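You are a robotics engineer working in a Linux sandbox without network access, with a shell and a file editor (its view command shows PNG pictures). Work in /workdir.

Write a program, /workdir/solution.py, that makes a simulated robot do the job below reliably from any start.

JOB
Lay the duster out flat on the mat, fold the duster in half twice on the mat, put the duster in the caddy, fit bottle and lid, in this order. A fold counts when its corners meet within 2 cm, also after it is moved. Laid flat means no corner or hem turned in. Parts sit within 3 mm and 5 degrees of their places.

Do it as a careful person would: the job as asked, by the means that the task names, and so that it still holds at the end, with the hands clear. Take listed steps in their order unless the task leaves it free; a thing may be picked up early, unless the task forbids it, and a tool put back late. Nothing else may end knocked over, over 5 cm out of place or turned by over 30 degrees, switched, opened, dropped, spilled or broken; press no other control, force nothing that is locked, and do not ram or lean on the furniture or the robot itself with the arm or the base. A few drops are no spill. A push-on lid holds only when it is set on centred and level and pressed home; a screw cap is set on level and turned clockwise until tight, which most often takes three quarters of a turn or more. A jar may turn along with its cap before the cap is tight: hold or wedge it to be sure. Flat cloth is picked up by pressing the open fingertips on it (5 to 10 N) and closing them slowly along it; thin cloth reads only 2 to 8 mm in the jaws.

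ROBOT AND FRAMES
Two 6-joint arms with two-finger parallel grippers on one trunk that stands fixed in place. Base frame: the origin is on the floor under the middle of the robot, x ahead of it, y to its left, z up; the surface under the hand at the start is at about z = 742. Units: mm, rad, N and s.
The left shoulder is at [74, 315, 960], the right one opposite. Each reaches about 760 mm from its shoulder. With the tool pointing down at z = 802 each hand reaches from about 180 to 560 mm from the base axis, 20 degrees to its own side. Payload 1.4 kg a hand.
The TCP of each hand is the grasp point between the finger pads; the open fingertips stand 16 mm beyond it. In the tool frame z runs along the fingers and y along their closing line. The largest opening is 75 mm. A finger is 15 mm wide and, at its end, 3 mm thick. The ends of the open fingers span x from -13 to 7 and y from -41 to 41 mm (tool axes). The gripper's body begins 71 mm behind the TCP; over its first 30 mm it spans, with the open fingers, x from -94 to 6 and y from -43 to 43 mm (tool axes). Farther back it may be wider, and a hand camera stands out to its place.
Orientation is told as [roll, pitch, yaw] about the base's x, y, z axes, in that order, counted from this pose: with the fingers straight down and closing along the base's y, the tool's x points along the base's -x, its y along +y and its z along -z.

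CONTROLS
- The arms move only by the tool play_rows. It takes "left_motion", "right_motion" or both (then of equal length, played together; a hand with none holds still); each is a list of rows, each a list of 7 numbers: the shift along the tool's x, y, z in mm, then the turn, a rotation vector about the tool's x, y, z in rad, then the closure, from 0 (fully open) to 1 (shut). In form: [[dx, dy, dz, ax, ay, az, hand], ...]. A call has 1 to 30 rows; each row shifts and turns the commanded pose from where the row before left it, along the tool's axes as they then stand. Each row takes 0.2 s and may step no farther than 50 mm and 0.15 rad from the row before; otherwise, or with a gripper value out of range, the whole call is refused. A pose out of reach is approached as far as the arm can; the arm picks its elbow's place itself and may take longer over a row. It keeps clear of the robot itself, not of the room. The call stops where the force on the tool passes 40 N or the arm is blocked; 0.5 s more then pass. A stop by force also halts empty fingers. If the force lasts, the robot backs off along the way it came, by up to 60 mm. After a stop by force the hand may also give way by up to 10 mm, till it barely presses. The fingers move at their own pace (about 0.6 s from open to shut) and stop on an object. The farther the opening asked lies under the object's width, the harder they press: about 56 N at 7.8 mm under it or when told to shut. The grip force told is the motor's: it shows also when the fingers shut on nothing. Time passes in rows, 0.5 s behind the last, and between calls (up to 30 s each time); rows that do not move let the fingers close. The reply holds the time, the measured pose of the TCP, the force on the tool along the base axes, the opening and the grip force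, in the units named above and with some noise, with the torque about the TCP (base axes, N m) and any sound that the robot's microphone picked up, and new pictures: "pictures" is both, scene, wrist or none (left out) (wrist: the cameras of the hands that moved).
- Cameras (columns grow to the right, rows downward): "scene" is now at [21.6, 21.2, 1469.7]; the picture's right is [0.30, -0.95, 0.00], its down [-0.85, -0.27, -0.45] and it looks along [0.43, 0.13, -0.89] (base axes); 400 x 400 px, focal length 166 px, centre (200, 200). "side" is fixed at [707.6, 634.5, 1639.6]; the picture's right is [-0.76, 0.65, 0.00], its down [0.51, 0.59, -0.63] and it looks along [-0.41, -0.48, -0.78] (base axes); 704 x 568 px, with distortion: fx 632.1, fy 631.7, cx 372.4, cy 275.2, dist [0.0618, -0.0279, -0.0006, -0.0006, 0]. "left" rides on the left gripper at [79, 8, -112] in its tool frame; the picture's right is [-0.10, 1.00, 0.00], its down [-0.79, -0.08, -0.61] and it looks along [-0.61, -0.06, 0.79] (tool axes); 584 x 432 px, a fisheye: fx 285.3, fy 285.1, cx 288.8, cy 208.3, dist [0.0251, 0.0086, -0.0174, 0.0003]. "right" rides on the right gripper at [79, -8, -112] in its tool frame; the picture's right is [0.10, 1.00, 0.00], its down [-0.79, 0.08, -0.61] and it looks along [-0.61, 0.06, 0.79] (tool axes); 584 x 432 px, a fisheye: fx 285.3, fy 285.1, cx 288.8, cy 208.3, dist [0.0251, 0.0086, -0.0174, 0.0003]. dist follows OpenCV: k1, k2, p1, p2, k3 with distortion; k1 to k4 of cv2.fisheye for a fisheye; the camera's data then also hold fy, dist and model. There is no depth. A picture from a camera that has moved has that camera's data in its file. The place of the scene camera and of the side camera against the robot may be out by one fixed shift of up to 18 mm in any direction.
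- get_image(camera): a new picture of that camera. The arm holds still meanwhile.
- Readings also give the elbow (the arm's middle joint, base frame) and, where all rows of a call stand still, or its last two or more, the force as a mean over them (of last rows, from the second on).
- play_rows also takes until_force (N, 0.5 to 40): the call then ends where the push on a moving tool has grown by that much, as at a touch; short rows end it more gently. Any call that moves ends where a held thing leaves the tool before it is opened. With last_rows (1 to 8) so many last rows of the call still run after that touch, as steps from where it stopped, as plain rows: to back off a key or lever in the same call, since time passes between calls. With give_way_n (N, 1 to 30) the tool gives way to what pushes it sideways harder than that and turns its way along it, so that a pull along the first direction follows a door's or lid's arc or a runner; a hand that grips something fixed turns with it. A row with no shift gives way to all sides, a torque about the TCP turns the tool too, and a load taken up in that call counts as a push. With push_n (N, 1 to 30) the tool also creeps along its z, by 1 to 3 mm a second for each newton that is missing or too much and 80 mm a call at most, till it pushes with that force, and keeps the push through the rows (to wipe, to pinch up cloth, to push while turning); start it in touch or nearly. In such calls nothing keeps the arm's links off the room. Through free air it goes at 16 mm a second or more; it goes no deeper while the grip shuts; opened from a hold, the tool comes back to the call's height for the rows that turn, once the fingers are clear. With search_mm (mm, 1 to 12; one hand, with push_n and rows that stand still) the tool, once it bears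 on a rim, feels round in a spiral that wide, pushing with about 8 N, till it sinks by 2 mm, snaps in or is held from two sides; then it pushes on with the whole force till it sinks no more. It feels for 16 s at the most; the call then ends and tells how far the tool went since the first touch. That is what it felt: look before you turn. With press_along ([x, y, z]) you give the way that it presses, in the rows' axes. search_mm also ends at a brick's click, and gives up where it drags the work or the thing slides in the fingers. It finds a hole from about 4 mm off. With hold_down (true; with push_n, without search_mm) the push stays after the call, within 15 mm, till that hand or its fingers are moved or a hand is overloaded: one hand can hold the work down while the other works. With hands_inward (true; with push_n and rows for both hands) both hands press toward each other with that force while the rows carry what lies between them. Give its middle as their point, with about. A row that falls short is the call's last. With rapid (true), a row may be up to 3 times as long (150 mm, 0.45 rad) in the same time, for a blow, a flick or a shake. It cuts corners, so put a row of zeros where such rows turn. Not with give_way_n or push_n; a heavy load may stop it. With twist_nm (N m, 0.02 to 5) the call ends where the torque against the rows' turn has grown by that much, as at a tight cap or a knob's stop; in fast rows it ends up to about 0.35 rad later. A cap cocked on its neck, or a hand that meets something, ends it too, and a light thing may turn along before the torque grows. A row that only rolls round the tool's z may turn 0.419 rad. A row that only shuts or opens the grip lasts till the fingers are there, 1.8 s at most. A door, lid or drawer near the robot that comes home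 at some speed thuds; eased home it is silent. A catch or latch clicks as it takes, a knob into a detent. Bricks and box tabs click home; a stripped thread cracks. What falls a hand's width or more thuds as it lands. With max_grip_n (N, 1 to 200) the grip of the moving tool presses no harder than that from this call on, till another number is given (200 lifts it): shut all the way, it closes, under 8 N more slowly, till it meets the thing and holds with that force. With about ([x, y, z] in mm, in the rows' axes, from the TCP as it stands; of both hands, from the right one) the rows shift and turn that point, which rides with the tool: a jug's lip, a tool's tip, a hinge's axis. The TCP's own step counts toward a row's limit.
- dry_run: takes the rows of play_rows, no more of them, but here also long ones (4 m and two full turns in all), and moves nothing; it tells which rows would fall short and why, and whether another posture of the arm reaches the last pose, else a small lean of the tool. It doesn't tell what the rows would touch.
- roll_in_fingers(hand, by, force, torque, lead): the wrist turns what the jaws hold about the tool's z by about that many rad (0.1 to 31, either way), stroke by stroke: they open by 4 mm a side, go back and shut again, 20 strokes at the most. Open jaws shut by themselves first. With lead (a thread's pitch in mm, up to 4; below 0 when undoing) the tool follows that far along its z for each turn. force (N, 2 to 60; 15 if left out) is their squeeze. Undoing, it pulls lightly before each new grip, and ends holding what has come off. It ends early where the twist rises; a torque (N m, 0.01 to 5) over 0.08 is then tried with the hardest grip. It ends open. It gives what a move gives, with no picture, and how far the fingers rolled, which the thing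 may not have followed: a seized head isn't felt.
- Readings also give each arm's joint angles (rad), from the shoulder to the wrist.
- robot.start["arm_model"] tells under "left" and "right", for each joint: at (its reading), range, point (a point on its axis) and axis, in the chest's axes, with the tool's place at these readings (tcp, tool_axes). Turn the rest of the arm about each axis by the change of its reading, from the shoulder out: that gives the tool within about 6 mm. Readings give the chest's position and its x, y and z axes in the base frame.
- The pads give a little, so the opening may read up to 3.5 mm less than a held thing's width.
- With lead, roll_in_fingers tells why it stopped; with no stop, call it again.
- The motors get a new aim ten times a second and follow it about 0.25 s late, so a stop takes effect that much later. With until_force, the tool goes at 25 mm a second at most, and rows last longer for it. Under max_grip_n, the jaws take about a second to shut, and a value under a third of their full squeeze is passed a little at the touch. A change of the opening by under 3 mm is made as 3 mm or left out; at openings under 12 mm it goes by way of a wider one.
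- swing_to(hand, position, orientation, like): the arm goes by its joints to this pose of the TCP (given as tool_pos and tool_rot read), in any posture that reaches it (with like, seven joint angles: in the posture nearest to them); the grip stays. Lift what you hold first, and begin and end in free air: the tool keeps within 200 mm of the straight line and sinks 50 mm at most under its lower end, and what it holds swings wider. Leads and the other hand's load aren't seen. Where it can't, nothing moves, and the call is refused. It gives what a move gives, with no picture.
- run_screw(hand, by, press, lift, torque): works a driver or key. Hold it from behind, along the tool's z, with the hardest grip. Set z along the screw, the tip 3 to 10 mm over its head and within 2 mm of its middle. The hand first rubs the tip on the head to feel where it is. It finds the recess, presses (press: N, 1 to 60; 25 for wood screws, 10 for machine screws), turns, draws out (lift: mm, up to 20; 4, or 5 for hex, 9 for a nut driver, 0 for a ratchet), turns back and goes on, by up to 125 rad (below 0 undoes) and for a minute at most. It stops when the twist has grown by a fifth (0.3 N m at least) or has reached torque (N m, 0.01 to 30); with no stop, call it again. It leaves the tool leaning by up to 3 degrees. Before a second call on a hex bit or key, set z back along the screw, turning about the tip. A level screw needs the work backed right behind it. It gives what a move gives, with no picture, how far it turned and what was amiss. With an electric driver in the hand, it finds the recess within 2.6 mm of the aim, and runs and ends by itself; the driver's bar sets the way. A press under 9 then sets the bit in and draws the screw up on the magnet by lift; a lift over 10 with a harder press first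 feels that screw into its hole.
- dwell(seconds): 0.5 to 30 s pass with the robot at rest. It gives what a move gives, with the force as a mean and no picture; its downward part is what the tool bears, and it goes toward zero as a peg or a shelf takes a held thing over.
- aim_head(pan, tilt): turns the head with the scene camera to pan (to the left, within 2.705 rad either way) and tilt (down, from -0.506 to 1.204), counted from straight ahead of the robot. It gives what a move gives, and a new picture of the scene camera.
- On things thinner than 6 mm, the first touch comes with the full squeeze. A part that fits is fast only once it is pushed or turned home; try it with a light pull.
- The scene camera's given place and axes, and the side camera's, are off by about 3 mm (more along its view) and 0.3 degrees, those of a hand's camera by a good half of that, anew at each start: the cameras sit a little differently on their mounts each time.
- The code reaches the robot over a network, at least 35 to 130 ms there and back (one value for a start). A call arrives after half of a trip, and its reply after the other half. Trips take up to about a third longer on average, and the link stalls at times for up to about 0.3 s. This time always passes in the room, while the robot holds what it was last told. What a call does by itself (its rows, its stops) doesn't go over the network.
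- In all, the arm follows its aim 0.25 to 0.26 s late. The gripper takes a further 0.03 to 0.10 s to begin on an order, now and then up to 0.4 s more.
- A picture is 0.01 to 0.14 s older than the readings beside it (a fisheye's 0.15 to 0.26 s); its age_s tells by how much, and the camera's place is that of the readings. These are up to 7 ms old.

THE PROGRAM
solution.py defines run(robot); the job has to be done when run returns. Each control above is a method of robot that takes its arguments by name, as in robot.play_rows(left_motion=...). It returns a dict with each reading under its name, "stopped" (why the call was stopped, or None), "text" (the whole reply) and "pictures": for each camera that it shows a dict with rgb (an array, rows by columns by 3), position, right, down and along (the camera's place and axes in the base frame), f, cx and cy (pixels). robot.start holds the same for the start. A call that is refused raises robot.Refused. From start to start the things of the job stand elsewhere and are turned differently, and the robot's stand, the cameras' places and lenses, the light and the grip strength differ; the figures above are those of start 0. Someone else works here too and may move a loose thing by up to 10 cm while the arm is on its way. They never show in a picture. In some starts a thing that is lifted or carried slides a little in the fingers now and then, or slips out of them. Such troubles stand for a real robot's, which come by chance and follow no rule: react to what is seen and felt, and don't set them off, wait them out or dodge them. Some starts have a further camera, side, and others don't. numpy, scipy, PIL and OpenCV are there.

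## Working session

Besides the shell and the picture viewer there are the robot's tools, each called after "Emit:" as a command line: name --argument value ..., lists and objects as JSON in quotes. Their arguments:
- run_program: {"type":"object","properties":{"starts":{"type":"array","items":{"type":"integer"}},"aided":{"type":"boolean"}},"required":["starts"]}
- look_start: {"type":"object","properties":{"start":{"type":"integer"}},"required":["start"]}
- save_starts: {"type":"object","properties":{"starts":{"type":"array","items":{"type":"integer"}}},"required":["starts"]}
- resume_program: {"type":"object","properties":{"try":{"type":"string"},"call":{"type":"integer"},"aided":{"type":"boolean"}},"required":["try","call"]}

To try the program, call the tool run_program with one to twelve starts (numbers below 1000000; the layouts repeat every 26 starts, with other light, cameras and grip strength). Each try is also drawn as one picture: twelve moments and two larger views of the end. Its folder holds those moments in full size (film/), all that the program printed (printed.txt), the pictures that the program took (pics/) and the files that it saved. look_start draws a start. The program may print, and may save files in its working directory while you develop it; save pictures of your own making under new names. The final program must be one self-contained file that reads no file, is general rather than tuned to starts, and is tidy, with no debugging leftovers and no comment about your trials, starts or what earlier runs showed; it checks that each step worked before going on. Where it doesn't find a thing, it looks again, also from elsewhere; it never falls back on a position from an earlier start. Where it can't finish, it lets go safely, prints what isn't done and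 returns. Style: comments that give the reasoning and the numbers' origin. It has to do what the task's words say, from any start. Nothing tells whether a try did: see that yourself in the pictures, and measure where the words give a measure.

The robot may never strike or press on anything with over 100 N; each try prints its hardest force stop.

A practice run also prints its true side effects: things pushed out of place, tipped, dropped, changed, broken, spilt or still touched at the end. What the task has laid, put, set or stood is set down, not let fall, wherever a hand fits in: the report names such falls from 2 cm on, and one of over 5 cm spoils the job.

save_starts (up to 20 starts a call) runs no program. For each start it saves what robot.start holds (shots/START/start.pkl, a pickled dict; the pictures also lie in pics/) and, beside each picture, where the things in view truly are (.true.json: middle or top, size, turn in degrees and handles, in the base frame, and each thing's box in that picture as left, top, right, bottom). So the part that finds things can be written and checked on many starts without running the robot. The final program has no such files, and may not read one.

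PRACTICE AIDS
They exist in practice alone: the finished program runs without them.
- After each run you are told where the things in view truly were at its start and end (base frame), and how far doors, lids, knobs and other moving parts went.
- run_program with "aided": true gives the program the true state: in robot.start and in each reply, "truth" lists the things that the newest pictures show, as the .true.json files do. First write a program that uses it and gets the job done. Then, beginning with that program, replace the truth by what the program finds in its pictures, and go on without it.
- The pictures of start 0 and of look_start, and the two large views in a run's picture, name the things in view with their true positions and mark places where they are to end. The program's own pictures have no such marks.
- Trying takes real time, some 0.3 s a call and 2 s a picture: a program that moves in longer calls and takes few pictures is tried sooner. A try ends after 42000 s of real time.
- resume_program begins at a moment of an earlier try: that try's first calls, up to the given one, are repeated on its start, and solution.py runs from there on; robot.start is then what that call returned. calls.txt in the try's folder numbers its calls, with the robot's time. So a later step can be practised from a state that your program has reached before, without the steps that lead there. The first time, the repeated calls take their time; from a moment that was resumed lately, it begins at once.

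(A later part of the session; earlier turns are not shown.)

View /workdir/v/a.png

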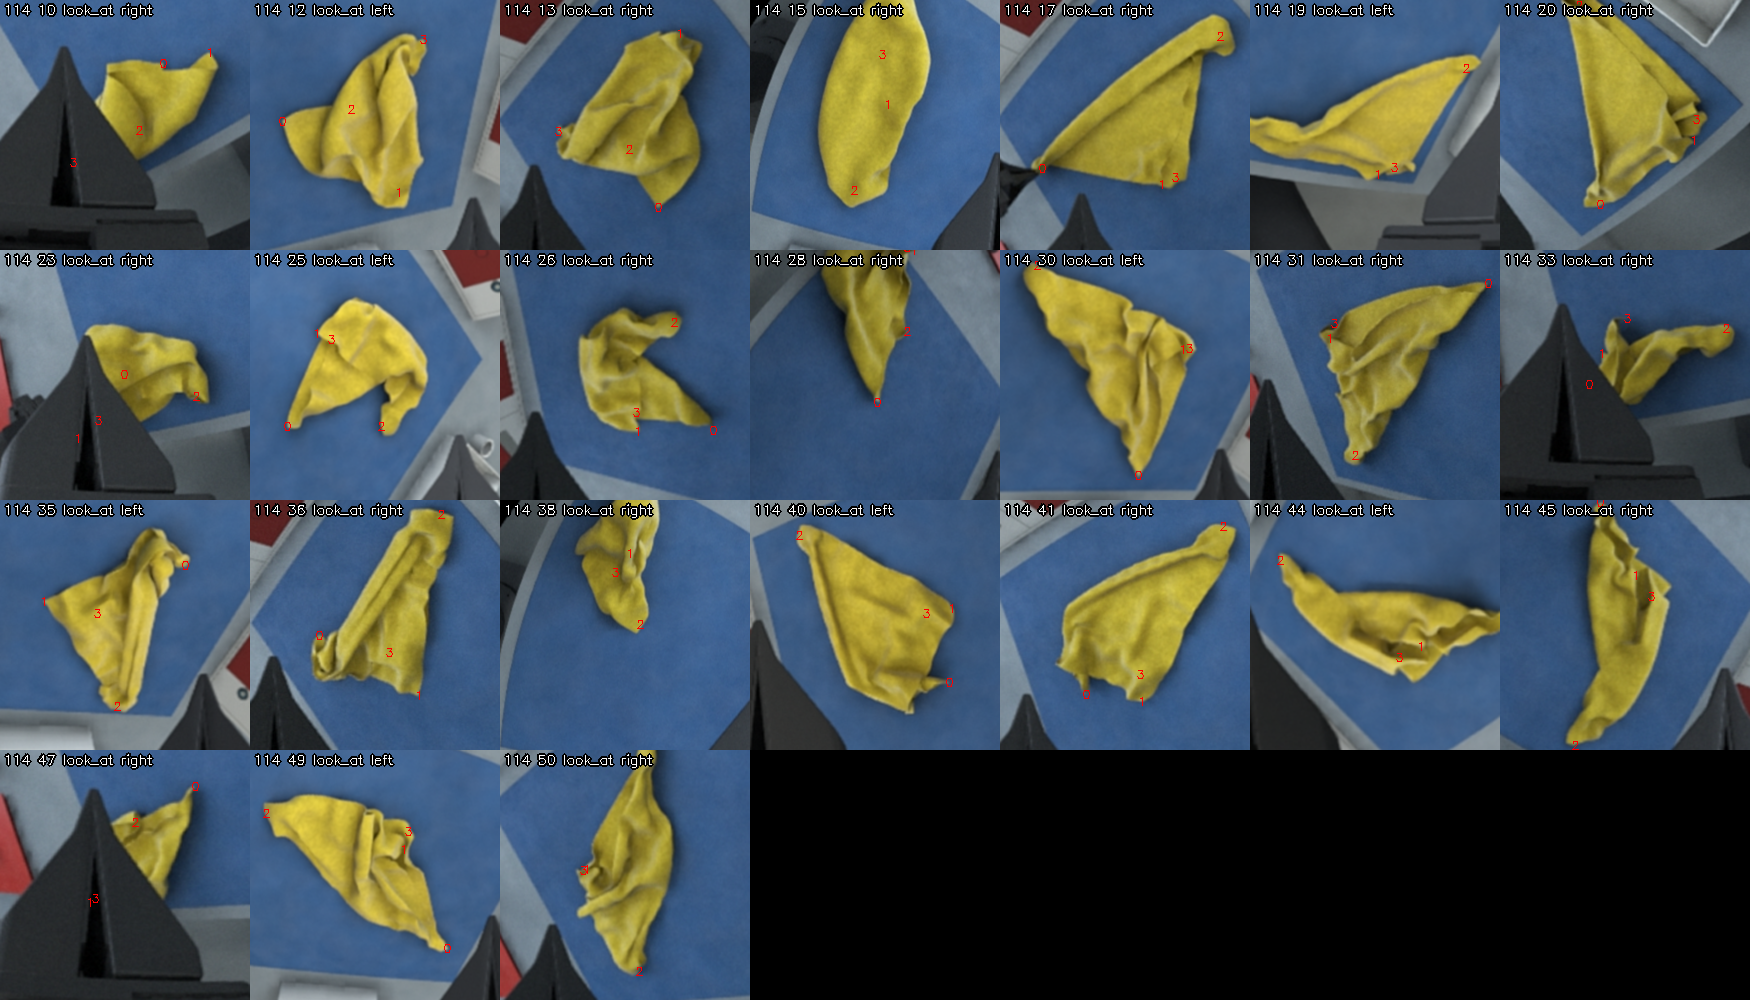

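```bash
cd /workdir; wc -l src/*.py; cat src/p09_folding.py
```

```text
   119 src/dev.py
   279 src/p01_geometry.py
   187 src/p02_camera.py
   488 src/p03_arm.py
   125 src/p04_looking.py
   205 src/p05_parts_sight.py
   200 src/p06_cloth_sight.py
   308 src/p07_pinching.py
   423 src/p08_opening.py
   487 src/p09_folding.py
   417 src/p10_parts_work.py
    38 src/p11_main.py
  3276 total


# ----------------------------------------------------------------------------
# Folding the duster and putting it away
#
# The first fold is draped: the duster is pinched on its middle line and lifted,
# so that its halves hang against each other, and is then laid down trailing.
# The strip that this gives would hang in flutes, so its end is laid over instead.
# ----------------------------------------------------------------------------

FOLD_BITE = 44.0
HANG = DUSTER / 2 - FOLD_BITE / 2       # what hangs below the jaws
SLANTS = [1.1, 1.27, 1.4]
STACK = 9.0                             # how thick the four layers are under a light finger


class Drape(TwoHands):
    """The way in which both hands lift the duster by a fold and lay it down around `centre`.

    They turn it by about `slant`, so that the strip points away from the robot: only so can both get
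    at its far end. It is drawn toward the side of the hand at that end, which then keeps its hold."""

    MOST = 2.4      # left to the last joint's end stop

    def __init__(self, rig, stances, centre, slant):
        super().__init__(stances)
        self.rig, self.centre, self.slant, self.far = rig, centre, slant, "left" if slant < 0 else "right"
        self.twist, self.way, across = wrap(slant + np.pi / 2 - self.line), -along(slant), along(slant + np.pi / 2)
        self.end = centre + (HANG - DUSTER / 4) * self.way
        self.strip = Square(centre, heading(self.way), (DUSTER / 4 - 2, DUSTER / 2))
        # The run is as long as the room allows; what it has beyond HANG drags the hems straight.
        for self.run in range(240, 150, -10):
            self.start = self.end - self.run * self.way
            hems = self.start + np.outer((1, -1), across) * (self.width / 2 + 20)
            if rig.floor.outside(hems).max() < 20 and hems[:, 0].min() > 235:
                break

    def held(self, middle, height, share=1.0, swing=0.0):
        return {hand: Stance(s.tips, s.yaw, self.stances[hand].pitch, self.stances[hand].roll).swung(-swing * self.way).eased(hand)
                for hand, s in self.over(middle, height, share * self.twist, self.width + 2).items()}

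    def lifting(self):
        return [(self.held(self.middle, height, 0), 16) for height in (90, HANG + 40)]

    def laying(self):
        """The hems are swept along the mat while little weight lies on them, so that no corner stays under."""
        sweep = ((22, HANG - 12), (max(self.run - 140, 45), HANG - 28))
        return ([(self.held(self.middle + share * (self.start - self.middle), HANG + 30, share), 24) for share in (0.33, 0.67, 1)]
                + [(self.held(self.start + onward * self.way, height), 20) for onward, height in sweep]
                + [(self.held(self.end - 35 * self.way, 26, 1, 0.3), 20), (self.held(self.end, 13, 1, 0.3), 12)])

    def cost(self):
        """Of turning the hands against the cloth, leaning them, coming near things, and a short run."""
        cost = (240 - self.run) / 100
        for stances in (self.held(self.start, HANG + 30), self.held(self.end + 30 * self.way, 13)):
            leans = [stance.lean(hand) for hand, stance in stances.items()]
            if None in leans or min(body_gap(hand, inverse(hand, *s.leant(hand, lean))[0])
                                    for (hand, s), lean in zip(stances.items(), leans)) < 0:
                return np.inf
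            cost += sum(leans) + max(-self.rig.stance_gap(stances), 0) / 10
            cost += sum(abs(wrap(s.yaw - self.stances[hand].yaw - self.twist)) for hand, s in stances.items())
        return cost

    def perform(self):
        rig = self.rig
        say('drape', self.centre, 'twist', self.twist, 'way', self.way * 100, 'run', self.run, 'width', self.width, 'cost', float(self.cost())) #DEV
        rig.line(*self.lifting(), still=2)
        dev_look(rig, [], 'draped') #DEV
        if len(holding(rig)) < 2:
            raise Failed("the duster slipped out of the jaws")
        rig.line(*self.laying(), still=1)
        rig.settle(SIDE, tries=1)
        dev_look(rig, SIDE, 'laid') #DEV
        self.release(OTHER[self.far])

    def release(self, hand):
        """The ridge that was in the jaws still stands; the rear finger tips it over forward."""
        rig = self.rig
        rig.grip({hand: 26}, still=1)
        rig.line(*[(rig.shifted([hand], at(onward * self.way, up)), step) for onward, up, step in ((42, 0, 10), (44, 45, 20), (-30, 90, 30))])
        rig.arms[hand].grip = None


def folded(duster, way, folds):
    """The rectangle of a duster with so many neat folds, its first axis toward the last one; else None.

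    The layers can't be told apart from above, but where two corners miss each other, the outline
    is longer by half as much, or no rectangle."""
    box = duster.rectangle(way)
    stray = box.outside(duster.border)
    excess = 2 * box.half - ((143, 293), (143, 143))[folds - 1]
    dev_fold(DEV['rig'], duster, box, stray) #DEV
    return box if excess.min() > -12 and excess.max() < 20 and -30 < stray.min() and stray.max() < 16 else None


def strain(rig, stances):
    """How awkward {hand: stance} is: leans and turned-back yaws in rad, and more where room is short."""
    cost, angles = 0.0, {}
    for hand, stance in stances.items():
        eased = stance.eased(hand)
        lean = eased.lean(hand)
        if lean is None:
            return np.inf
        angles[hand] = inverse(hand, *eased.leant(hand, lean))[0]
        room = rig.room_gap(hand, angles[hand])
        cost += lean + abs(wrap(eased.yaw - stance.yaw)) + max(14 - room, 0) / 25 + max(-room, 0) / 3
    return cost + max(-rig.arms_gap(angles), 0) / 4


def easiest(rig, options):
    """Of options (cost, {hand: stance}, ...), the one of least cost and strain, as (both together, its index)."""
    best = np.inf, 0
    for index in np.argsort([option[0] for option in options]):
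        cost, *steps = options[index]
        if cost >= best[0]:
            break
        for stances in steps:
            cost += strain(rig, stances) / len(steps) if cost < best[0] else 0
        best = min(best, (cost, index))
    return best


def standing_corner(view, guess, hem, down):
    """Where a picture shows the corner of an upright piece of cloth near this guess; None if it doesn't.

    Its edges run about along `hem` and `down` from it. The depth is taken from their plane."""
    uv = view.project([guess, guess + 10 * hem, guess + 10 * down])
    out, radius = -unit(unit(uv[1] - uv[0]) + unit(uv[2] - uv[0])), view.focal[0] * 42 / norm(guess - view.p)
    pixels = np.vstack([np.argwhere(part)[:, ::-1] for part in blobs(view.yellow(), 300)] + [uv[:1] - radius * out])
    pixels = pixels[np.linalg.norm(pixels - uv[0], axis=1) < radius + 1]
    tip = pixels[np.argmax(pixels @ out)] + out
    ray, normal = view.rot @ view.rays(tip)[0], np.cross(hem, down)
    return view.p + ray * ((guess - view.p) @ normal) / (ray @ normal) if norm(tip - uv[0]) < radius - 3 else None


class Doubling:
    """The way in which the strip's far end is laid over onto its near end.

    A new pinch would take only the top layer. But the `first` hand still holds the closed edge, from
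    which both layers hang alike, and lifts it over the diagonal. That stands both hems on edge,
    and the `second` hand takes them by their faces beside the open corner."""

    ASTRIDE, SLIDING = 64.0, 14.0   # the second hand's openings
    CATCH = 48.0, 25.0              # where it comes astride: from the corner, and over the hems
    HOLD = 22.0, 19.0               # where it shuts
    RISE = 14.0                     # by this the corner rises in between
    # The outer layer has the longer way round the fold, and ends behind the inner; and the grip draws both off the open edge.
    BEYOND = np.array([-5.0, -3.0])
    ARC = [(-0.35, 0.68), (0.05, 0.85), (0.45, 0.68), (0.78, 0.36), (1, 0)]     # a little inside the taut circle

    def __init__(self, rig, strip):
        self.rig, self.first = rig, "left" if strip.axes[0][1] > 0 else "right"
        self.second, (self.width, self.length) = OTHER[self.first], 2 * strip.half
        self.across, self.way = strip.axes[0], -np.sign(strip.axes[1][0]) * strip.axes[1]
        self.origin = strip.centre - (self.length * self.way + self.width * self.across) / 2
        self.corner, self.end = self.place(7, 2, 17), self.place(self.length, 0, 0)
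        self.diagonal, self.onward = unit(self.way + self.across), at(unit(self.way - self.across), 0)
        # The hems are then just taut and upright. Any higher, and the inner one would fall away from the outer.
        self.lifted = Stance(self.place(86, self.width - 83, 101), heading(-self.diagonal), 0.88)
        cost, stance, _ = self.astride(self.corner)
        hem = self.hem_from(self.corner)[0]
        self.hold = self.HOLD
        # The hems slope when they are gripped. Unless that hand then brings them level, the open edge sags in a flute.
        leans = [lean for lean in product((0.6, 0.75, 0.9), (0, 0.15, 0.3), (0.7, 0.55, 0.4, 0.25, 0.1)) if sum(lean[:2]) > 0.7]
        more, index = easiest(rig, [(np.abs(np.subtract(lean, (0.6, stance.pointing() @ hem, 0.7))) @ (0.3, 2, 0.6),
                                     self.carried(lean, 1, 0), self.carried(lean, *self.ARC[2])) for lean in leans])
        self.lean, self.cost = leans[index], cost + more

    def place(self, onward, across, height):
        """Counted from the far end's open corner."""
        return at(self.origin + onward * self.way + across * self.across, MAT_Z + height)

    def for_second(self, options):
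        cost, index = easiest(self.rig, [(cost, {self.first: self.lifted, self.second: stance}) for cost, stance in options])
        return cost, options[index][1]

    def watching(self):
        """The second hand looks at the face of the lifted end."""
        return self.for_second([(back / 200 + height / 100 - pitch, Stance(self.place(back, -back, height), heading(self.across - self.way), pitch))
                                for back, height, pitch in product((35, 55, 75), (65, 90), (0.55, 0.4, 0.25))])[1]

    def hem_from(self, corner):
        """The ways along the standing hems, and from them down into the cloth."""
        hem, diagonal = unit(self.lifted.tips - corner), at(self.diagonal, 0)
        return hem, unit(diagonal - hem * (hem @ diagonal))

    def astride(self, corner):
        """The second hand's stances about the hems and beside the risen corner, as (cost, the one, the other)."""
        (hem, down), options, back = self.hem_from(corner), [], np.sign(cross2(self.way, self.across))
        rise = self.RISE * (self.onward + UP)
        places = corner + np.dot(self.CATCH, (hem, down)) - 5 * self.onward, corner + rise + np.dot(self.HOLD, (hem, down))
        for off, pitch, roll in product((0.2, 0.45, 0.7), (0.7, 0.55, 0.4), (0.15, 0.25)):
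            stances = [Stance(tips, heading(self.diagonal) + back * off, pitch, back * roll).eased(self.second) for tips in places]
            # It must not turn while it slides, so it leans for the farther place from the start.
            lean, stance = max(((stance.lean(self.second) or 0, stance) for stance in stances), key=lambda pair: pair[0])
            rot = stance.leant(self.second, lean)[1]
            catch, hold = (stance_of(tips - rot @ (-3, 0, TIP), rot) for tips in places)
            cost = 1.5 * np.arccos(min(abs(rot[:, 1] @ self.onward), 1)) + 1.5 * abs(rot[:, 2] @ hem) + 3 * abs(rot[2, 1])
            options.append((cost, {self.first: self.lifted, self.second: catch}, {self.first: self.lifted.moved(rise), self.second: hold}))
        cost, index = easiest(self.rig, options)
        return cost, options[index][1][self.second], options[index][2]

    def carried(self, lean, onward, up):
        """Both hands at a point of the arc, which is told in radii from the new fold.

        The roll in the first hand's jaws ends up pointing the other way, so that hand makes half a turn, as far as it can."""
        stances = {}
        for hand, (across, held), inward in zip((self.first, self.second), ((self.width - 17, 15), self.hold),
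                                                (-lean[0] * self.across, lean[1] * self.across)):
            radius = self.length / 2 - held
            tips = self.end[:2] + np.dot((onward * radius - self.length / 2, across) + max(onward, 0) * self.BEYOND, (self.way, self.across))
            yaw = wrap(heading(inward if hand == self.first else self.across) - bearing(hand, tips)) - (hand == self.first) * SIDE[hand] * onward * np.pi / 2
            stance = Stance(at(tips, MAT_Z + 18 + up * (radius - 12)), bearing(hand, tips) + np.clip(yaw, -1.85, 1.85))
            stances[hand] = stance.swung(inward - (hand == self.second) * lean[2] * max(onward, 0) * self.way)
        return stances

    def take_hems(self):
        """The second hand finds the standing corner, and shuts on the hems beside it."""
        rig, arm = self.rig, self.rig.arms[self.second]
        rig.line(({self.second: self.watching()}, 25), still=3)
        corner = standing_corner(rig.look(self.second), self.corner, *self.hem_from(self.corner))
        dev_at(self, 'lifted', [], corner) #DEV
        if corner is None:
            return False
        (hem, down), (cost, stance, risen) = self.hem_from(corner), self.astride(corner)
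        if cost > 6:
            return False
        arm.grip, above = Grip(None, stance, self.ASTRIDE, np.zeros(2), cost), {self.second: stance.moved(-62 * down)}
        rig.line((above, 22), still=1)
        rig.line(({self.second: stance.moved(-24 * down)}, 14), ({self.second: stance}, 10), still=1)
        rig.settle([self.second], tries=2)
        dev_at(self, 'astride', [self.second], 'err', (arm.tips() - stance.tips).round().tolist(), 'cost', float(cost), 'level', float(arm.pose()[1][:, 2] @ hem), 'askew', float(np.arccos(abs(arm.pose()[1][:, 1] @ np.cross(hem, down)))), 'roll', float(arm.pose()[1][2, 1])) #DEV
        # Between the nearly shut jaws the layers can't fall apart, so the first hand can draw the corner up clear of the strip.
        rig.rub({self.second: 5 * self.onward}, {self.second: self.SLIDING}, 0, 5)
        dev_at(self, 'loose', []) #DEV
        rig.line((risen, 5), still=1)
        rig.settle(SIDE, tries=2)
        corner = corner + rig.arms[self.first].tips() - self.lifted.tips
        self.hold = (arm.tips() - corner) @ hem, (arm.tips() - corner) @ down
        dev_at(self, 'slid', [self.second], np.array(self.hold)) #DEV
        rig.grip({self.second: 0})
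        dev_at(self, 'shut', []) #DEV
        if self.second in holding(rig) and arm.width < 6:   # more than that is a wad
            return True
        rig.grip({self.second: self.ASTRIDE / 2})
        rig.line(({**above, self.first: self.lifted}, 14))
        rig.grip({self.second: self.ASTRIDE})
        arm.grip = None
        return False

    def perform(self):
        rig = self.rig
        say('doubling', self.first, 'cost', float(self.cost), 'lean', self.lean, 'origin', self.origin, 'way', self.way * 100) #DEV
        rig.arms[self.second].closure = 1 - self.ASTRIDE / OPENING
        rig.swing({self.second: self.watching()})
        dev_at(self, 'before', []) #DEV
        low = rig.arms[self.first].stance
        half_way = {self.first: Stance(self.place(45, self.width - 48, 60), heading(-self.across - 2 * self.way), 0.55)}
        rig.line((half_way, 14), ({self.first: self.lifted}, 14), still=1)
        rig.settle([self.first], tries=2)
        if not any(self.first in holding(rig) and self.take_hems() for _ in range(2)):
            rig.line(({self.second: self.watching()}, 25))
            rig.line((half_way, 14), ({self.first: low}, 12))
            let_go(rig, [self.first], 10)
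            raise Failed("the hand got no hold on both hems")
        legs = [(self.carried(self.lean, *point), 15) for point in self.ARC]
        rig.line(*legs[:2], still=3)
        if len(holding(rig)) < 2:
            raise Failed("the duster slipped out of the jaws")
        # The pinch has shifted the strip a little, so its near corner is looked for anew.
        corners = [c.tip for c in Sighting(rig.look(self.second), self.end, 80).corners
                   if c.out @ unit(self.way - self.across) > 0.75 and norm(c.tip - self.end) < 45]
        self.end = min(corners, key=lambda tip: norm(tip - self.end), default=self.end)
        dev_at(self, 'top', [], len(corners), self.end) #DEV
        rig.line(*[(self.carried(self.lean, *point), step) for point, step in zip(self.ARC[2:], (15, 12, 8))], still=1)
        rig.settle(SIDE, tries=2)
        dev_at(self, 'laid', [self.second]) #DEV
        # What stood in the jaws springs forward and flat as they make way.
        rig.grip(dict.fromkeys(SIDE, 26), still=1)
        rig.line((rig.shifted(SIDE, at(28 * self.way, 8)), 8), (rig.shifted(SIDE, at(24 * self.way, 90)), 25))
        for arm in rig.arms.values():
            arm.grip = None


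def fold_grips(rig, duster):
    """Grips on the middles of the side hems. Both hands face right, so that they can turn on with the duster.

    Jaws that are turned against a hem splay the two halves, and the lower one then tucks under. So the hands rather lean."""
    near_right, far_right, far_left, near_left = duster.quad(duster.rectangle(rig.floor.axes[0]))
    middles = {"left": (near_left + far_left) / 2, "right": (near_right + far_right) / 2}
    fold, grips = unit(middles["left"] - middles["right"]), {}
    for hand, side in SIDE.items():
        spot, choices = Spot(middles[hand], side * fold), []
        for skew in np.arange(-0.5, 0.51, 0.05):
            stance = stance_at(rig, hand, at(middles[hand] - (15 + 12 * abs(skew)) * spot.out, MAT_Z), heading(-fold) + skew)
            if stance:
                choices.append(Grip(spot, stance, FOLD_BITE, np.zeros(2), (skew / 0.1)**2 + (stance.pitch / 0.35)**2))
        if not choices:
            raise Failed("the duster's hems are out of reach")
        grips[hand] = min(choices, key=lambda grip: grip.cost)
    say('SKEW shear', float((far_left - near_left + far_right - near_right) @ fold / 2), 'skews', *[wrap(g.stance.yaw - heading(-fold)) for g in grips.values()], 'pitch', *[g.stance.pitch for g in grips.values()]) #DEV
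    return grips


def plan_drape(rig, grips):
    """The drape from these grips that leaves the second fold easy."""
    drapes, best = [], (np.inf, None)
    for slant in rig.floor.yaw + np.array(SLANTS):
        extent = DUSTER / 2 * np.abs(left_of(along(slant))) + DUSTER / 4 * np.abs(along(slant))
        wishes = product((415, 430, 445), (-110, -50, 0, 50, 110), (-5, 10))
        for centre in {tuple(rig.floor.nearest(wish, extent + margin).round()) for *wish, margin in wishes}:
            drape = Drape(rig, {hand: grip.stance for hand, grip in grips.items()}, np.array(centre), slant)
            drapes.append((drape.cost() + max(rig.floor.outside(drape.strip.corners()).max() + 10, 0) / 15, drape))
    for cost, drape in sorted(drapes, key=lambda pair: pair[0]):
        if cost + 2 < best[0]:    # no second fold comes cheaper than that
            best = min(best, (cost + Doubling(rig, drape.strip).cost, drape), key=lambda pair: pair[0])
    if best[1] is None:
        raise Failed("there is no room to fold the duster")
    say('plan', float(best[0]), [(h, g.stance.tips, round(g.stance.yaw, 2), round(g.stance.pitch, 1)) for h, g in grips.items()]) #DEV
    return best[1]


def fold_twice(rig, duster):
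    """Both hands fold the flat duster; gives the packet as it should now lie."""
    grips = fold_grips(rig, duster)
    plan = plan_drape(rig, grips)
    if len(pinch(rig, grips)) < 2:
        raise Failed("the hands got no hold on the duster's hems")
    drape = Drape(rig, {hand: arm.stance for hand, arm in rig.arms.items()}, plan.centre, plan.slant)
    drape.perform()
    views = look_at(rig, [OTHER[drape.far]], spread_over(drape.strip, MAT_Z), 320) + [rig.look(drape.far)]
    duster = Duster(views, drape.centre)
    duster.border = duster.border[np.linalg.norm(duster.border - rig.arms[drape.far].tips()[:2], axis=1) > 70]
    strip = folded(duster, drape.way, 1)
    save_state(rig, '1_%d' % DEV['calls']) #DEV
    if strip is None or drape.far not in holding(rig):
        drape.release(drape.far)
        raise Failed("the first fold is not neat")
    doubling = Doubling(rig, strip)
    doubling.perform()
    return Square(doubling.place(0.75 * doubling.length, doubling.width / 2, 0), heading(-doubling.way), DUSTER / 4)


def gather_edge(rig, packet):
    """The right hand takes the folded duster by its closed edge, while a left fingertip holds it down.

    One finger stands on the top layer, and the other is drawn to it along the mat, so that every layer rises between them."""
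    arm, out, bite, force = rig.arms["right"], -packet.axes[1], 72, 5
    edge = packet.place((0, -packet.half[1]))

    def stance(width):
        roll = np.arcsin(STACK / max(width, 24))
        return Stance(at(edge - (bite - 9) * out, MAT_Z) + width / 2 * at(np.cos(roll) * out, np.sin(roll)), packet.yaw, 0, roll)

    # The left one is so near that the lower layers, shoved under the standing finger, find no room to buckle.
    stops = {Stance(at(edge - reach * out, MAT_Z + 12), packet.yaw + off).swung(lean * out): abs(lean - 0.75) + 0.2 * abs(off) + reach / 12
             for reach, lean, off in product((84, 92, 100), (0.6, 0.75, 0.9, 1.05), (0, 0.5, -0.5, 1))}
    cost, index = easiest(rig, [(cost, *({"left": stop, "right": stance(width)} for width in (bite, 8))) for stop, cost in stops.items()])
    stop, spot = [*stops][index], Spot(edge, out, raised=True)
    say('backstop', float(cost), float((edge - stop.tips[:2]) @ out), stop.tips, stop.yaw, stop.pitch, stop.roll) #DEV
    rig.arms["left"].closure, arm.closure, arm.grip = 1.0, 1 - bite / OPENING, Grip(spot, stance(bite), bite, np.zeros(2), 0)
    rig.swing({"left": stop.moved(60 * UP), "right": stance(bite).moved(at(10 * out, 70))}, still=3)
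    if find_again(rig.look("right"), spot) is None:
        raise Failed("the duster is no longer where it was")
    rig.line(({"left": stop.moved(14 * UP), "right": stance(bite).moved(12 * UP)}, 20), still=1)
    rig.settle(SIDE, tries=2)
    rig.line(({"left": stop, "right": stance(bite)}, 7))
    rig.press(["left"], PRESS, still=0)
    commands = []
    for row, width in enumerate((bite, bite, bite, 65, 57, 50, 42, 33, 25, 16, 0, 0)):
        arm.stance, friction = stance(max(width, 8)), 0.7 * (width < bite)
        angles = arm.pushing(arm.stance.pose("right"), force * at(-friction * out, -1), (-3, -max(width, 8) / 2, TIP))
        commands.append((angles + (0, 0, 0, 0, 0, 0.002 * (row % 2)), 1 - width / OPENING))    # see Rig.rub
    rig.play({"right": commands}, still=2)
    dev_pk(rig, 'shut', ['right'], out) #DEV
    rise(rig, ["left"])
    if "right" not in holding(rig) or arm.width < 3:    # that would be the top layer alone
        let_go(rig, ["right"], 0)
        raise Failed("the hand got no hold on the folded duster")
    rig.line((rig.shifted(["right"], at(20 * out, 16)), 8))
    park(rig, ["left"])


def put_away(rig, packet):
    """Takes the folded duster by its closed edge, and trails it over the caddy's rim.

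    Held there, its layers can neither slide nor swing on each other. Hanging free
    it would droop and lose its shape, so its tail stays down all the way."""
    hand, caddy, out, way = "right", rig.caddy, -packet.axes[1], -rig.caddy.axes[1]
    dev_pk(rig, 'before', [], out) #DEV
    gather_edge(rig, packet)
    dev_pk(rig, 'held', [hand], out) #DEV
    # Its corners lag behind the turn, toward the robot.
    stance, middle = rig.arms[hand].stance, caddy.place((8, 0))
    start, entry, share = stance.tips[:2], middle - (RIM_HALF + 10) * way, np.linspace(0, 1, 13)[1:, None]
    pull = 0.25 * norm(entry - start)
    curve = (1 - share)**2 * (start + share * (2 * start + 3 * pull * out)) + share**2 * ((3 - 2 * share) * entry - 3 * (1 - share) * pull * way)
    tail, legs = start - 70 * out, []
    for place in [*curve, *np.linspace(entry, middle + 25 * way, 11)[1:]]:
        ahead = unit(place - tail)
        tail, past = place - 70 * ahead, (place - middle) @ way + RIM_HALF
        z = np.interp(past, (-130, -30, 35, 80, 107, 123), (765, 818, 818, 798, 772, 757))
        legs.append(({hand: Stance(at(place, z), wrist_yaw(hand, place, stance.yaw + wrap(heading(ahead) - heading(out))))}, 12))
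    rig.line(*legs[:12], still=1); dev_pk(rig, 'entry', [], way); legs = legs[12:] #DEV
    rig.line(*legs, still=1)
    dev_pk(rig, 'inside', [hand], way) #DEV
    if hand not in holding(rig):
        raise Failed("the duster slipped out of the jaws")
    rig.rub({hand: at(6 * way, 2)}, {hand: 24}, 0, 3)
    rig.line((rig.shifted([hand], at(6 * way, 14)), 8), (rig.shifted([hand], 110 * UP), 30))
    rig.arms[hand].grip = None
    return way


def smooth_in_caddy(rig, duster):
    """A fingertip draws the loose corners a little toward the caddy's corner, which spreads the ridge that the jaws have left."""
    arm, caddy = rig.arms["right"], rig.caddy
    way = unit(caddy.axes[1] - caddy.axes[0])
    corner = duster.border[np.argmax(duster.border @ way)]
    start, shift = caddy.nearest(corner - 30 * way, 26), caddy.nearest(corner + 30 * caddy.axes[1], 14) - corner
    stance = Stance(at(start, FLOOR_Z + 11), wrist_yaw("right", start, heading(-way))).swung(0.15 * way)
    say('SMOOTH', caddy.local(corner), caddy.local(corner + shift)) #DEV
    rig.swing({"right": stance.raised_to(RIM_Z + 50)})
    rig.line(({"right": stance.moved(14 * UP)}, 20), still=1)
    rig.settle(["right"], tries=1)
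    rig.line(({"right": stance}, 10))
    rig.press(["right"], 5)
    rig.slide([{"right": shift}], 5, 0.3, exact=True)
    rise(rig, ["right"])


def look_into_caddy(rig):
    view = look_at(rig, ["right"], spread_over(rig.caddy, 770), 330)[0]
    return view, Duster([view], rig.caddy.centre, 200)


def lies_in_caddy(rig, way):
    """Still folded, and wholly below and within the rim, so that the lid will fit."""
    view, duster = look_into_caddy(rig)
    dev_pk(rig, 'free', [], way) #DEV
    smooth_in_caddy(rig, duster)
    view, duster = look_into_caddy(rig)
    at_rim = view.on_plane(view.project(np.c_[duster.border, np.full(len(duster.border), CLOTH_Z)]), RIM_Z)
    say('in caddy', float(rig.caddy.outside(at_rim).max())) #DEV
    dev_pk(rig, 'after', [], way) #DEV
    return folded(duster, way, 2) is not None and rig.caddy.outside(at_rim).max() < 2


def stow_duster(rig):
    """Opens, folds and stows the duster. Each step starts from a new look, and a fold that is not neat is undone."""
    opener, work = Opener(rig), work_square(rig)
    packet, strayed, misses = None, False, 0
    packet = DEV.pop('resume', None) #DEV
    for _ in range(70):
        try:
            expected, packet = packet, None
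            if expected:
                park(rig, ["left"])
                locate_caddy(rig)
            square = Square(expected.centre, expected.yaw, 100) if expected else Square(work.centre, work.yaw, work.half + 30)
            duster = None if strayed else survey(rig, SIDE, square, 320 if expected else 420)
            if duster is None or rig.mat.outside(duster.centre) > 0:
                strayed = False
                fetch(rig)
                continue
            packet = folded(duster, expected.axes[0], 2) if expected and misses < 3 else None
            misses = misses + 1 if packet else 0
            if not packet: dev_round(rig, duster) #DEV
            if expected and not packet and DEV.get('once'): raise TimeUp() #DEV
            if packet or (duster.spread > 0.96 and opener.is_flat(duster)): save_state(rig, '%d_%d' % (2 * bool(packet), DEV['calls'])) #DEV
            if packet:
                way = put_away(rig, packet)
                if lies_in_caddy(rig, way):
                    return
                if DEV.get('once'): raise TimeUp() #DEV
                packet, strayed = None, True
            elif opener.is_done(duster):
                opener = Opener(rig)
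                packet = fold_twice(rig, duster)
            else:
                opener.step(duster)
        except Failed as failure:
            print("while handling the duster:", failure)
            say('FAILED', failure) #DEV
            if DEV.get('once'): raise TimeUp() #DEV
            retreat(rig)
    raise Failed("the duster is not folded and in the caddy")
```

```bash
cd /workdir; cat t125.py; cat e25.py; cat src/p11_main.py; cat build.sh; cat ed.py
```

```text
from t124 import *
from itertools import product
def stacked(view, tip, inward, z=748, TH=0.011, L=80, CL=0.025):
    square = Square(tip + 20 * inward, heading(inward) - np.pi / 4, 55)
    grid = np.stack(np.meshgrid(*[np.arange(-55, 55.1, 0.5)] * 2, indexing="ij"), -1)
    places = square.place(grid.reshape(-1, 2))
    uv = view.project(np.c_[places, np.full(len(places), z)]).reshape(grid.shape).astype(np.float32)
    light, yellow, cov = (cv2.remap(image.astype(np.float32), uv, None, cv2.INTER_LINEAR) for image in (view.smooth[..., :2].sum(2), view.yellowness(), view.covered & ~view.yellow() & ~view.blue()))
    cloth = yellow > 0.11
    hidden = ndimage.binary_dilation(cov > 0.5, iterations=8)
    light = np.log(light + 10)
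    light = np.where(cloth, light, np.median(light[cloth])-0.5).astype(np.float32)
    arms = []
    for axis in (0, 1):
        img = light if axis == 0 else light.T
        step = ndimage.gaussian_filter(img, (1.5, 2.0), order=(1, 0)) * 2   # per mm
        step = np.clip(step, -CL/2, CL)
        step = step * ~(hidden if axis == 0 else hidden.T)
        step = ndimage.maximum_filter1d(step,3,axis=0)
        best = np.full(img.shape, -1, np.float32)
        def line(slope,j0,j1,base=0):
            k = np.zeros((2 * L + 1, 2 * L + 1), np.float32)
            j = np.arange(j0, j1); k[L + np.round(slope * j + base).astype(int), L + j] = 1 / len(j)
            return cv2.filter2D(step, -1, k, borderType=cv2.BORDER_CONSTANT)
        for slope in np.arange(-0.28, 0.29, 0.04):
            best = np.maximum(best, np.minimum(line(slope,6,L//2),line(slope,L//2,L)))
        arms.append(best if axis == 0 else best.T)
    score = np.minimum(*arms)
    tot = ndimage.gaussian_filter(arms[0] + arms[1], 1) * (score > TH) * cloth
    peaks = np.argwhere((tot > 0) & (tot == ndimage.maximum_filter(tot, 9)))
    P = [(grid[tuple(p)], score[tuple(p)]) for p in peaks]
    Q = []
    for border in borders(cloth, np.zeros(2)):
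        ahead, behind = np.roll(border, -6, axis=0) - border, border - np.roll(border, 6, axis=0)
        bend = np.arctan2(cross2(behind, ahead), np.sum(behind * ahead, axis=1))
        for i in np.flatnonzero((bend > 0.6) & (bend == ndimage.maximum_filter1d(bend, 9, mode="wrap"))):
            c = np.round(border[i]).astype(int)
            if not hidden[tuple(c)] and c.max() < 215 and unit(behind[i] - ahead[i]) @ (-0.707, -0.707) > 0.8: Q.append(border[i] / 2 - 55)
    return square, P, Q, light, cloth, score
if __name__=='__main__':
    V=[v for v in allcloses(sys.argv[1]) if v.el>61 and v.gap<60]
    V.sort(key=lambda v:v.gap); ims=[];labs=[]
    for v in V:
        c=v.C.mean(0)[:2]; cen=np.array(v.truth['duster']['centre'])[:2]+v.off[:2]
        inward=unit(cen-c)
        if v.kind=='caddy': inward=along(np.radians(v.truth['caddyT']['yaw']+90)-np.pi/4); inward*=np.sign(inward@(cen-c))
        sq,P,Q,light,cloth,score=stacked(v,c,inward)
        pts=[p for p,s in P if s>0.016]+Q; sp=max([norm(a-b) for a in pts for b in pts]+[0])
        flat=max(norm((a-b)[:2]) for a in v.C for b in v.C)
        print('%s g%.0f f%.0f dz%.0f s%.0f'%(v.name,v.gap,flat,np.ptp(v.C[:,2]),sp))
        bg=np.median(light[cloth]); g=np.clip(140+(cv2.GaussianBlur(light,(0,0),.8)-bg)*500,0,255).astype(np.uint8); g=cv2.cvtColor(g,cv2.COLOR_GRAY2BGR); g[~cloth]=(90,40,20)
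        px=lambda p:(int(round((p[1]+55)*2)),int(round((p[0]+55)*2)))
        for p,s in P: cv2.circle(g,px(p),3,(0,0,255) if s>0.016 else (0,160,255),1)
        for p in Q: cv2.circle(g,px(p),2,(0,255,0),-1)
        ims.append(g); labs.append('%s g%.0f f%.0f s%.0f'%(v.name,v.gap,flat,sp))
    mont(ims,8,'v/a.png',1.0,labs)
_run, _in, _fold0 = run, lies_in_caddy, folded
def close_looks(rig, hand, corner, out, label, n=1):
    for wish, distance in ((-UP, 200), (unit(at(-out, -0.5)), 170))[:n]:
        pts = np.array([corner + at(d, 0) for d in ((0, 0), (30, 0), (-30, 0), (0, 30), (0, -30))]) - at(15 * out, 0)
        try: look_at(rig, [hand], pts, distance, wish=wish); say('CLOSE', label, len(DEV['views']) - 1)
        except Knocked: raise
        except Failed as f: say('no close look', f)
def lies_in_caddy(rig, way):
    look_into_caddy(rig); dev_pk(rig, 'free', [], way)
    close_looks(rig, 'right', own(rig).mean(0), unit(rig.caddy.axes[1] - rig.caddy.axes[0]), 'caddy')
    view, duster = look_into_caddy(rig)
    smooth_in_caddy(rig, duster)
    view, duster = look_into_caddy(rig)
    dev_pk(rig, 'after', [], way)
    say('VERDICT seen', _fold0(duster, way, 2) is not None, 'true', gaps(rig).max(), DEV['V'])
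    close_looks(rig, 'right', own(rig).mean(0), unit(rig.caddy.axes[1] - rig.caddy.axes[0]), 'caddy')
    if DEV['t'] > 470: raise TimeUp()
    return False
def folded(duster, way, folds):
    rig = DEV['rig']; box = _fold0(duster, way, folds); rough = duster.rectangle(way)
    if rig.mat.outside(duster.centre) > 0 or folds == 1: return box
    if gaps(rig).max() < 60: close_looks(rig, 'left', at(rough.place(rough.half * (-1, 1)), 748), unit(rough.axes[1] - rough.axes[0]), 'packet', 2)
    if box is None and gaps(rig).max() < 30: say('ACCEPTED by truth'); return rough
    if gaps(rig).max() > 45: say('REJECTED by truth', box is not None); return None
    return box
def run(robot):
    DEV['limit'] = 740; DEV['V'] = dict(stack=STACK)
    try: _run(Spy(robot))
    except TimeUp: say('TIME UP')


# ----------------------------------------------------------------------------
# The job
# ----------------------------------------------------------------------------

def get_ready(rig):
    for last in (False, False, True):
        try:
            calibrate(rig)
            return take_stock(rig)
        except Failed as failure:
            if last:
                raise
            print("while getting ready:", failure)


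def close_caddy(rig):
    """The lid passes close by the bottle, so that is looked at once more."""
    fit_part(rig, Lid)
    if not any(is_fitted(rig, Bottle) for _ in range(3)):
        fit_part(rig, Bottle)


def run(robot):
    rig = Rig(robot)
    steps = [("find the things", get_ready),
             ("lay the duster flat, fold it twice and put it in the caddy", stow_duster),
             ("fit the bottle", lambda rig: fit_part(rig, Bottle)),
             ("fit the lid", close_caddy)]
    for index, (_, step) in enumerate(steps):
        try:
            step(rig)
        except (Failed, robot.Refused) as failure:
            print("Stopped: %s. Not done: %s." % (failure, "; ".join(name for name, _ in steps[index:])))
            return retreat(rig)
    park(rig, SIDE)
    print("The job is done.")
#!/bin/bash
cd /workdir
cat src/p[0-9]*.py | grep -v '#DEV$' > lib.py
if [ "$1" = dev ]; then cat src/p[0-9]*.py src/dev.py $2 > solution.py; else cp lib.py solution.py; fi
python3 -c "import ast;ast.parse(open('solution.py').read());ast.parse(open('lib.py').read())"
def sub(path, old, new, n=1):
    s=open(path).read(); assert s.count(old)>=1,(path,old); assert n==0 or s.count(old)==n,(path,old,s.count(old)); open(path,'w').write(s.replace(old,new))
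def between(path,a,b,new):
    s=open(path).read(); i=s.index(a); j=s.index(b,i) if b else len(s); open(path,'w').write(s[:i]+new+s[j:])
import glob
P={int(f[5:7]):f for f in glob.glob('src/p[0-9]*.py')}
```

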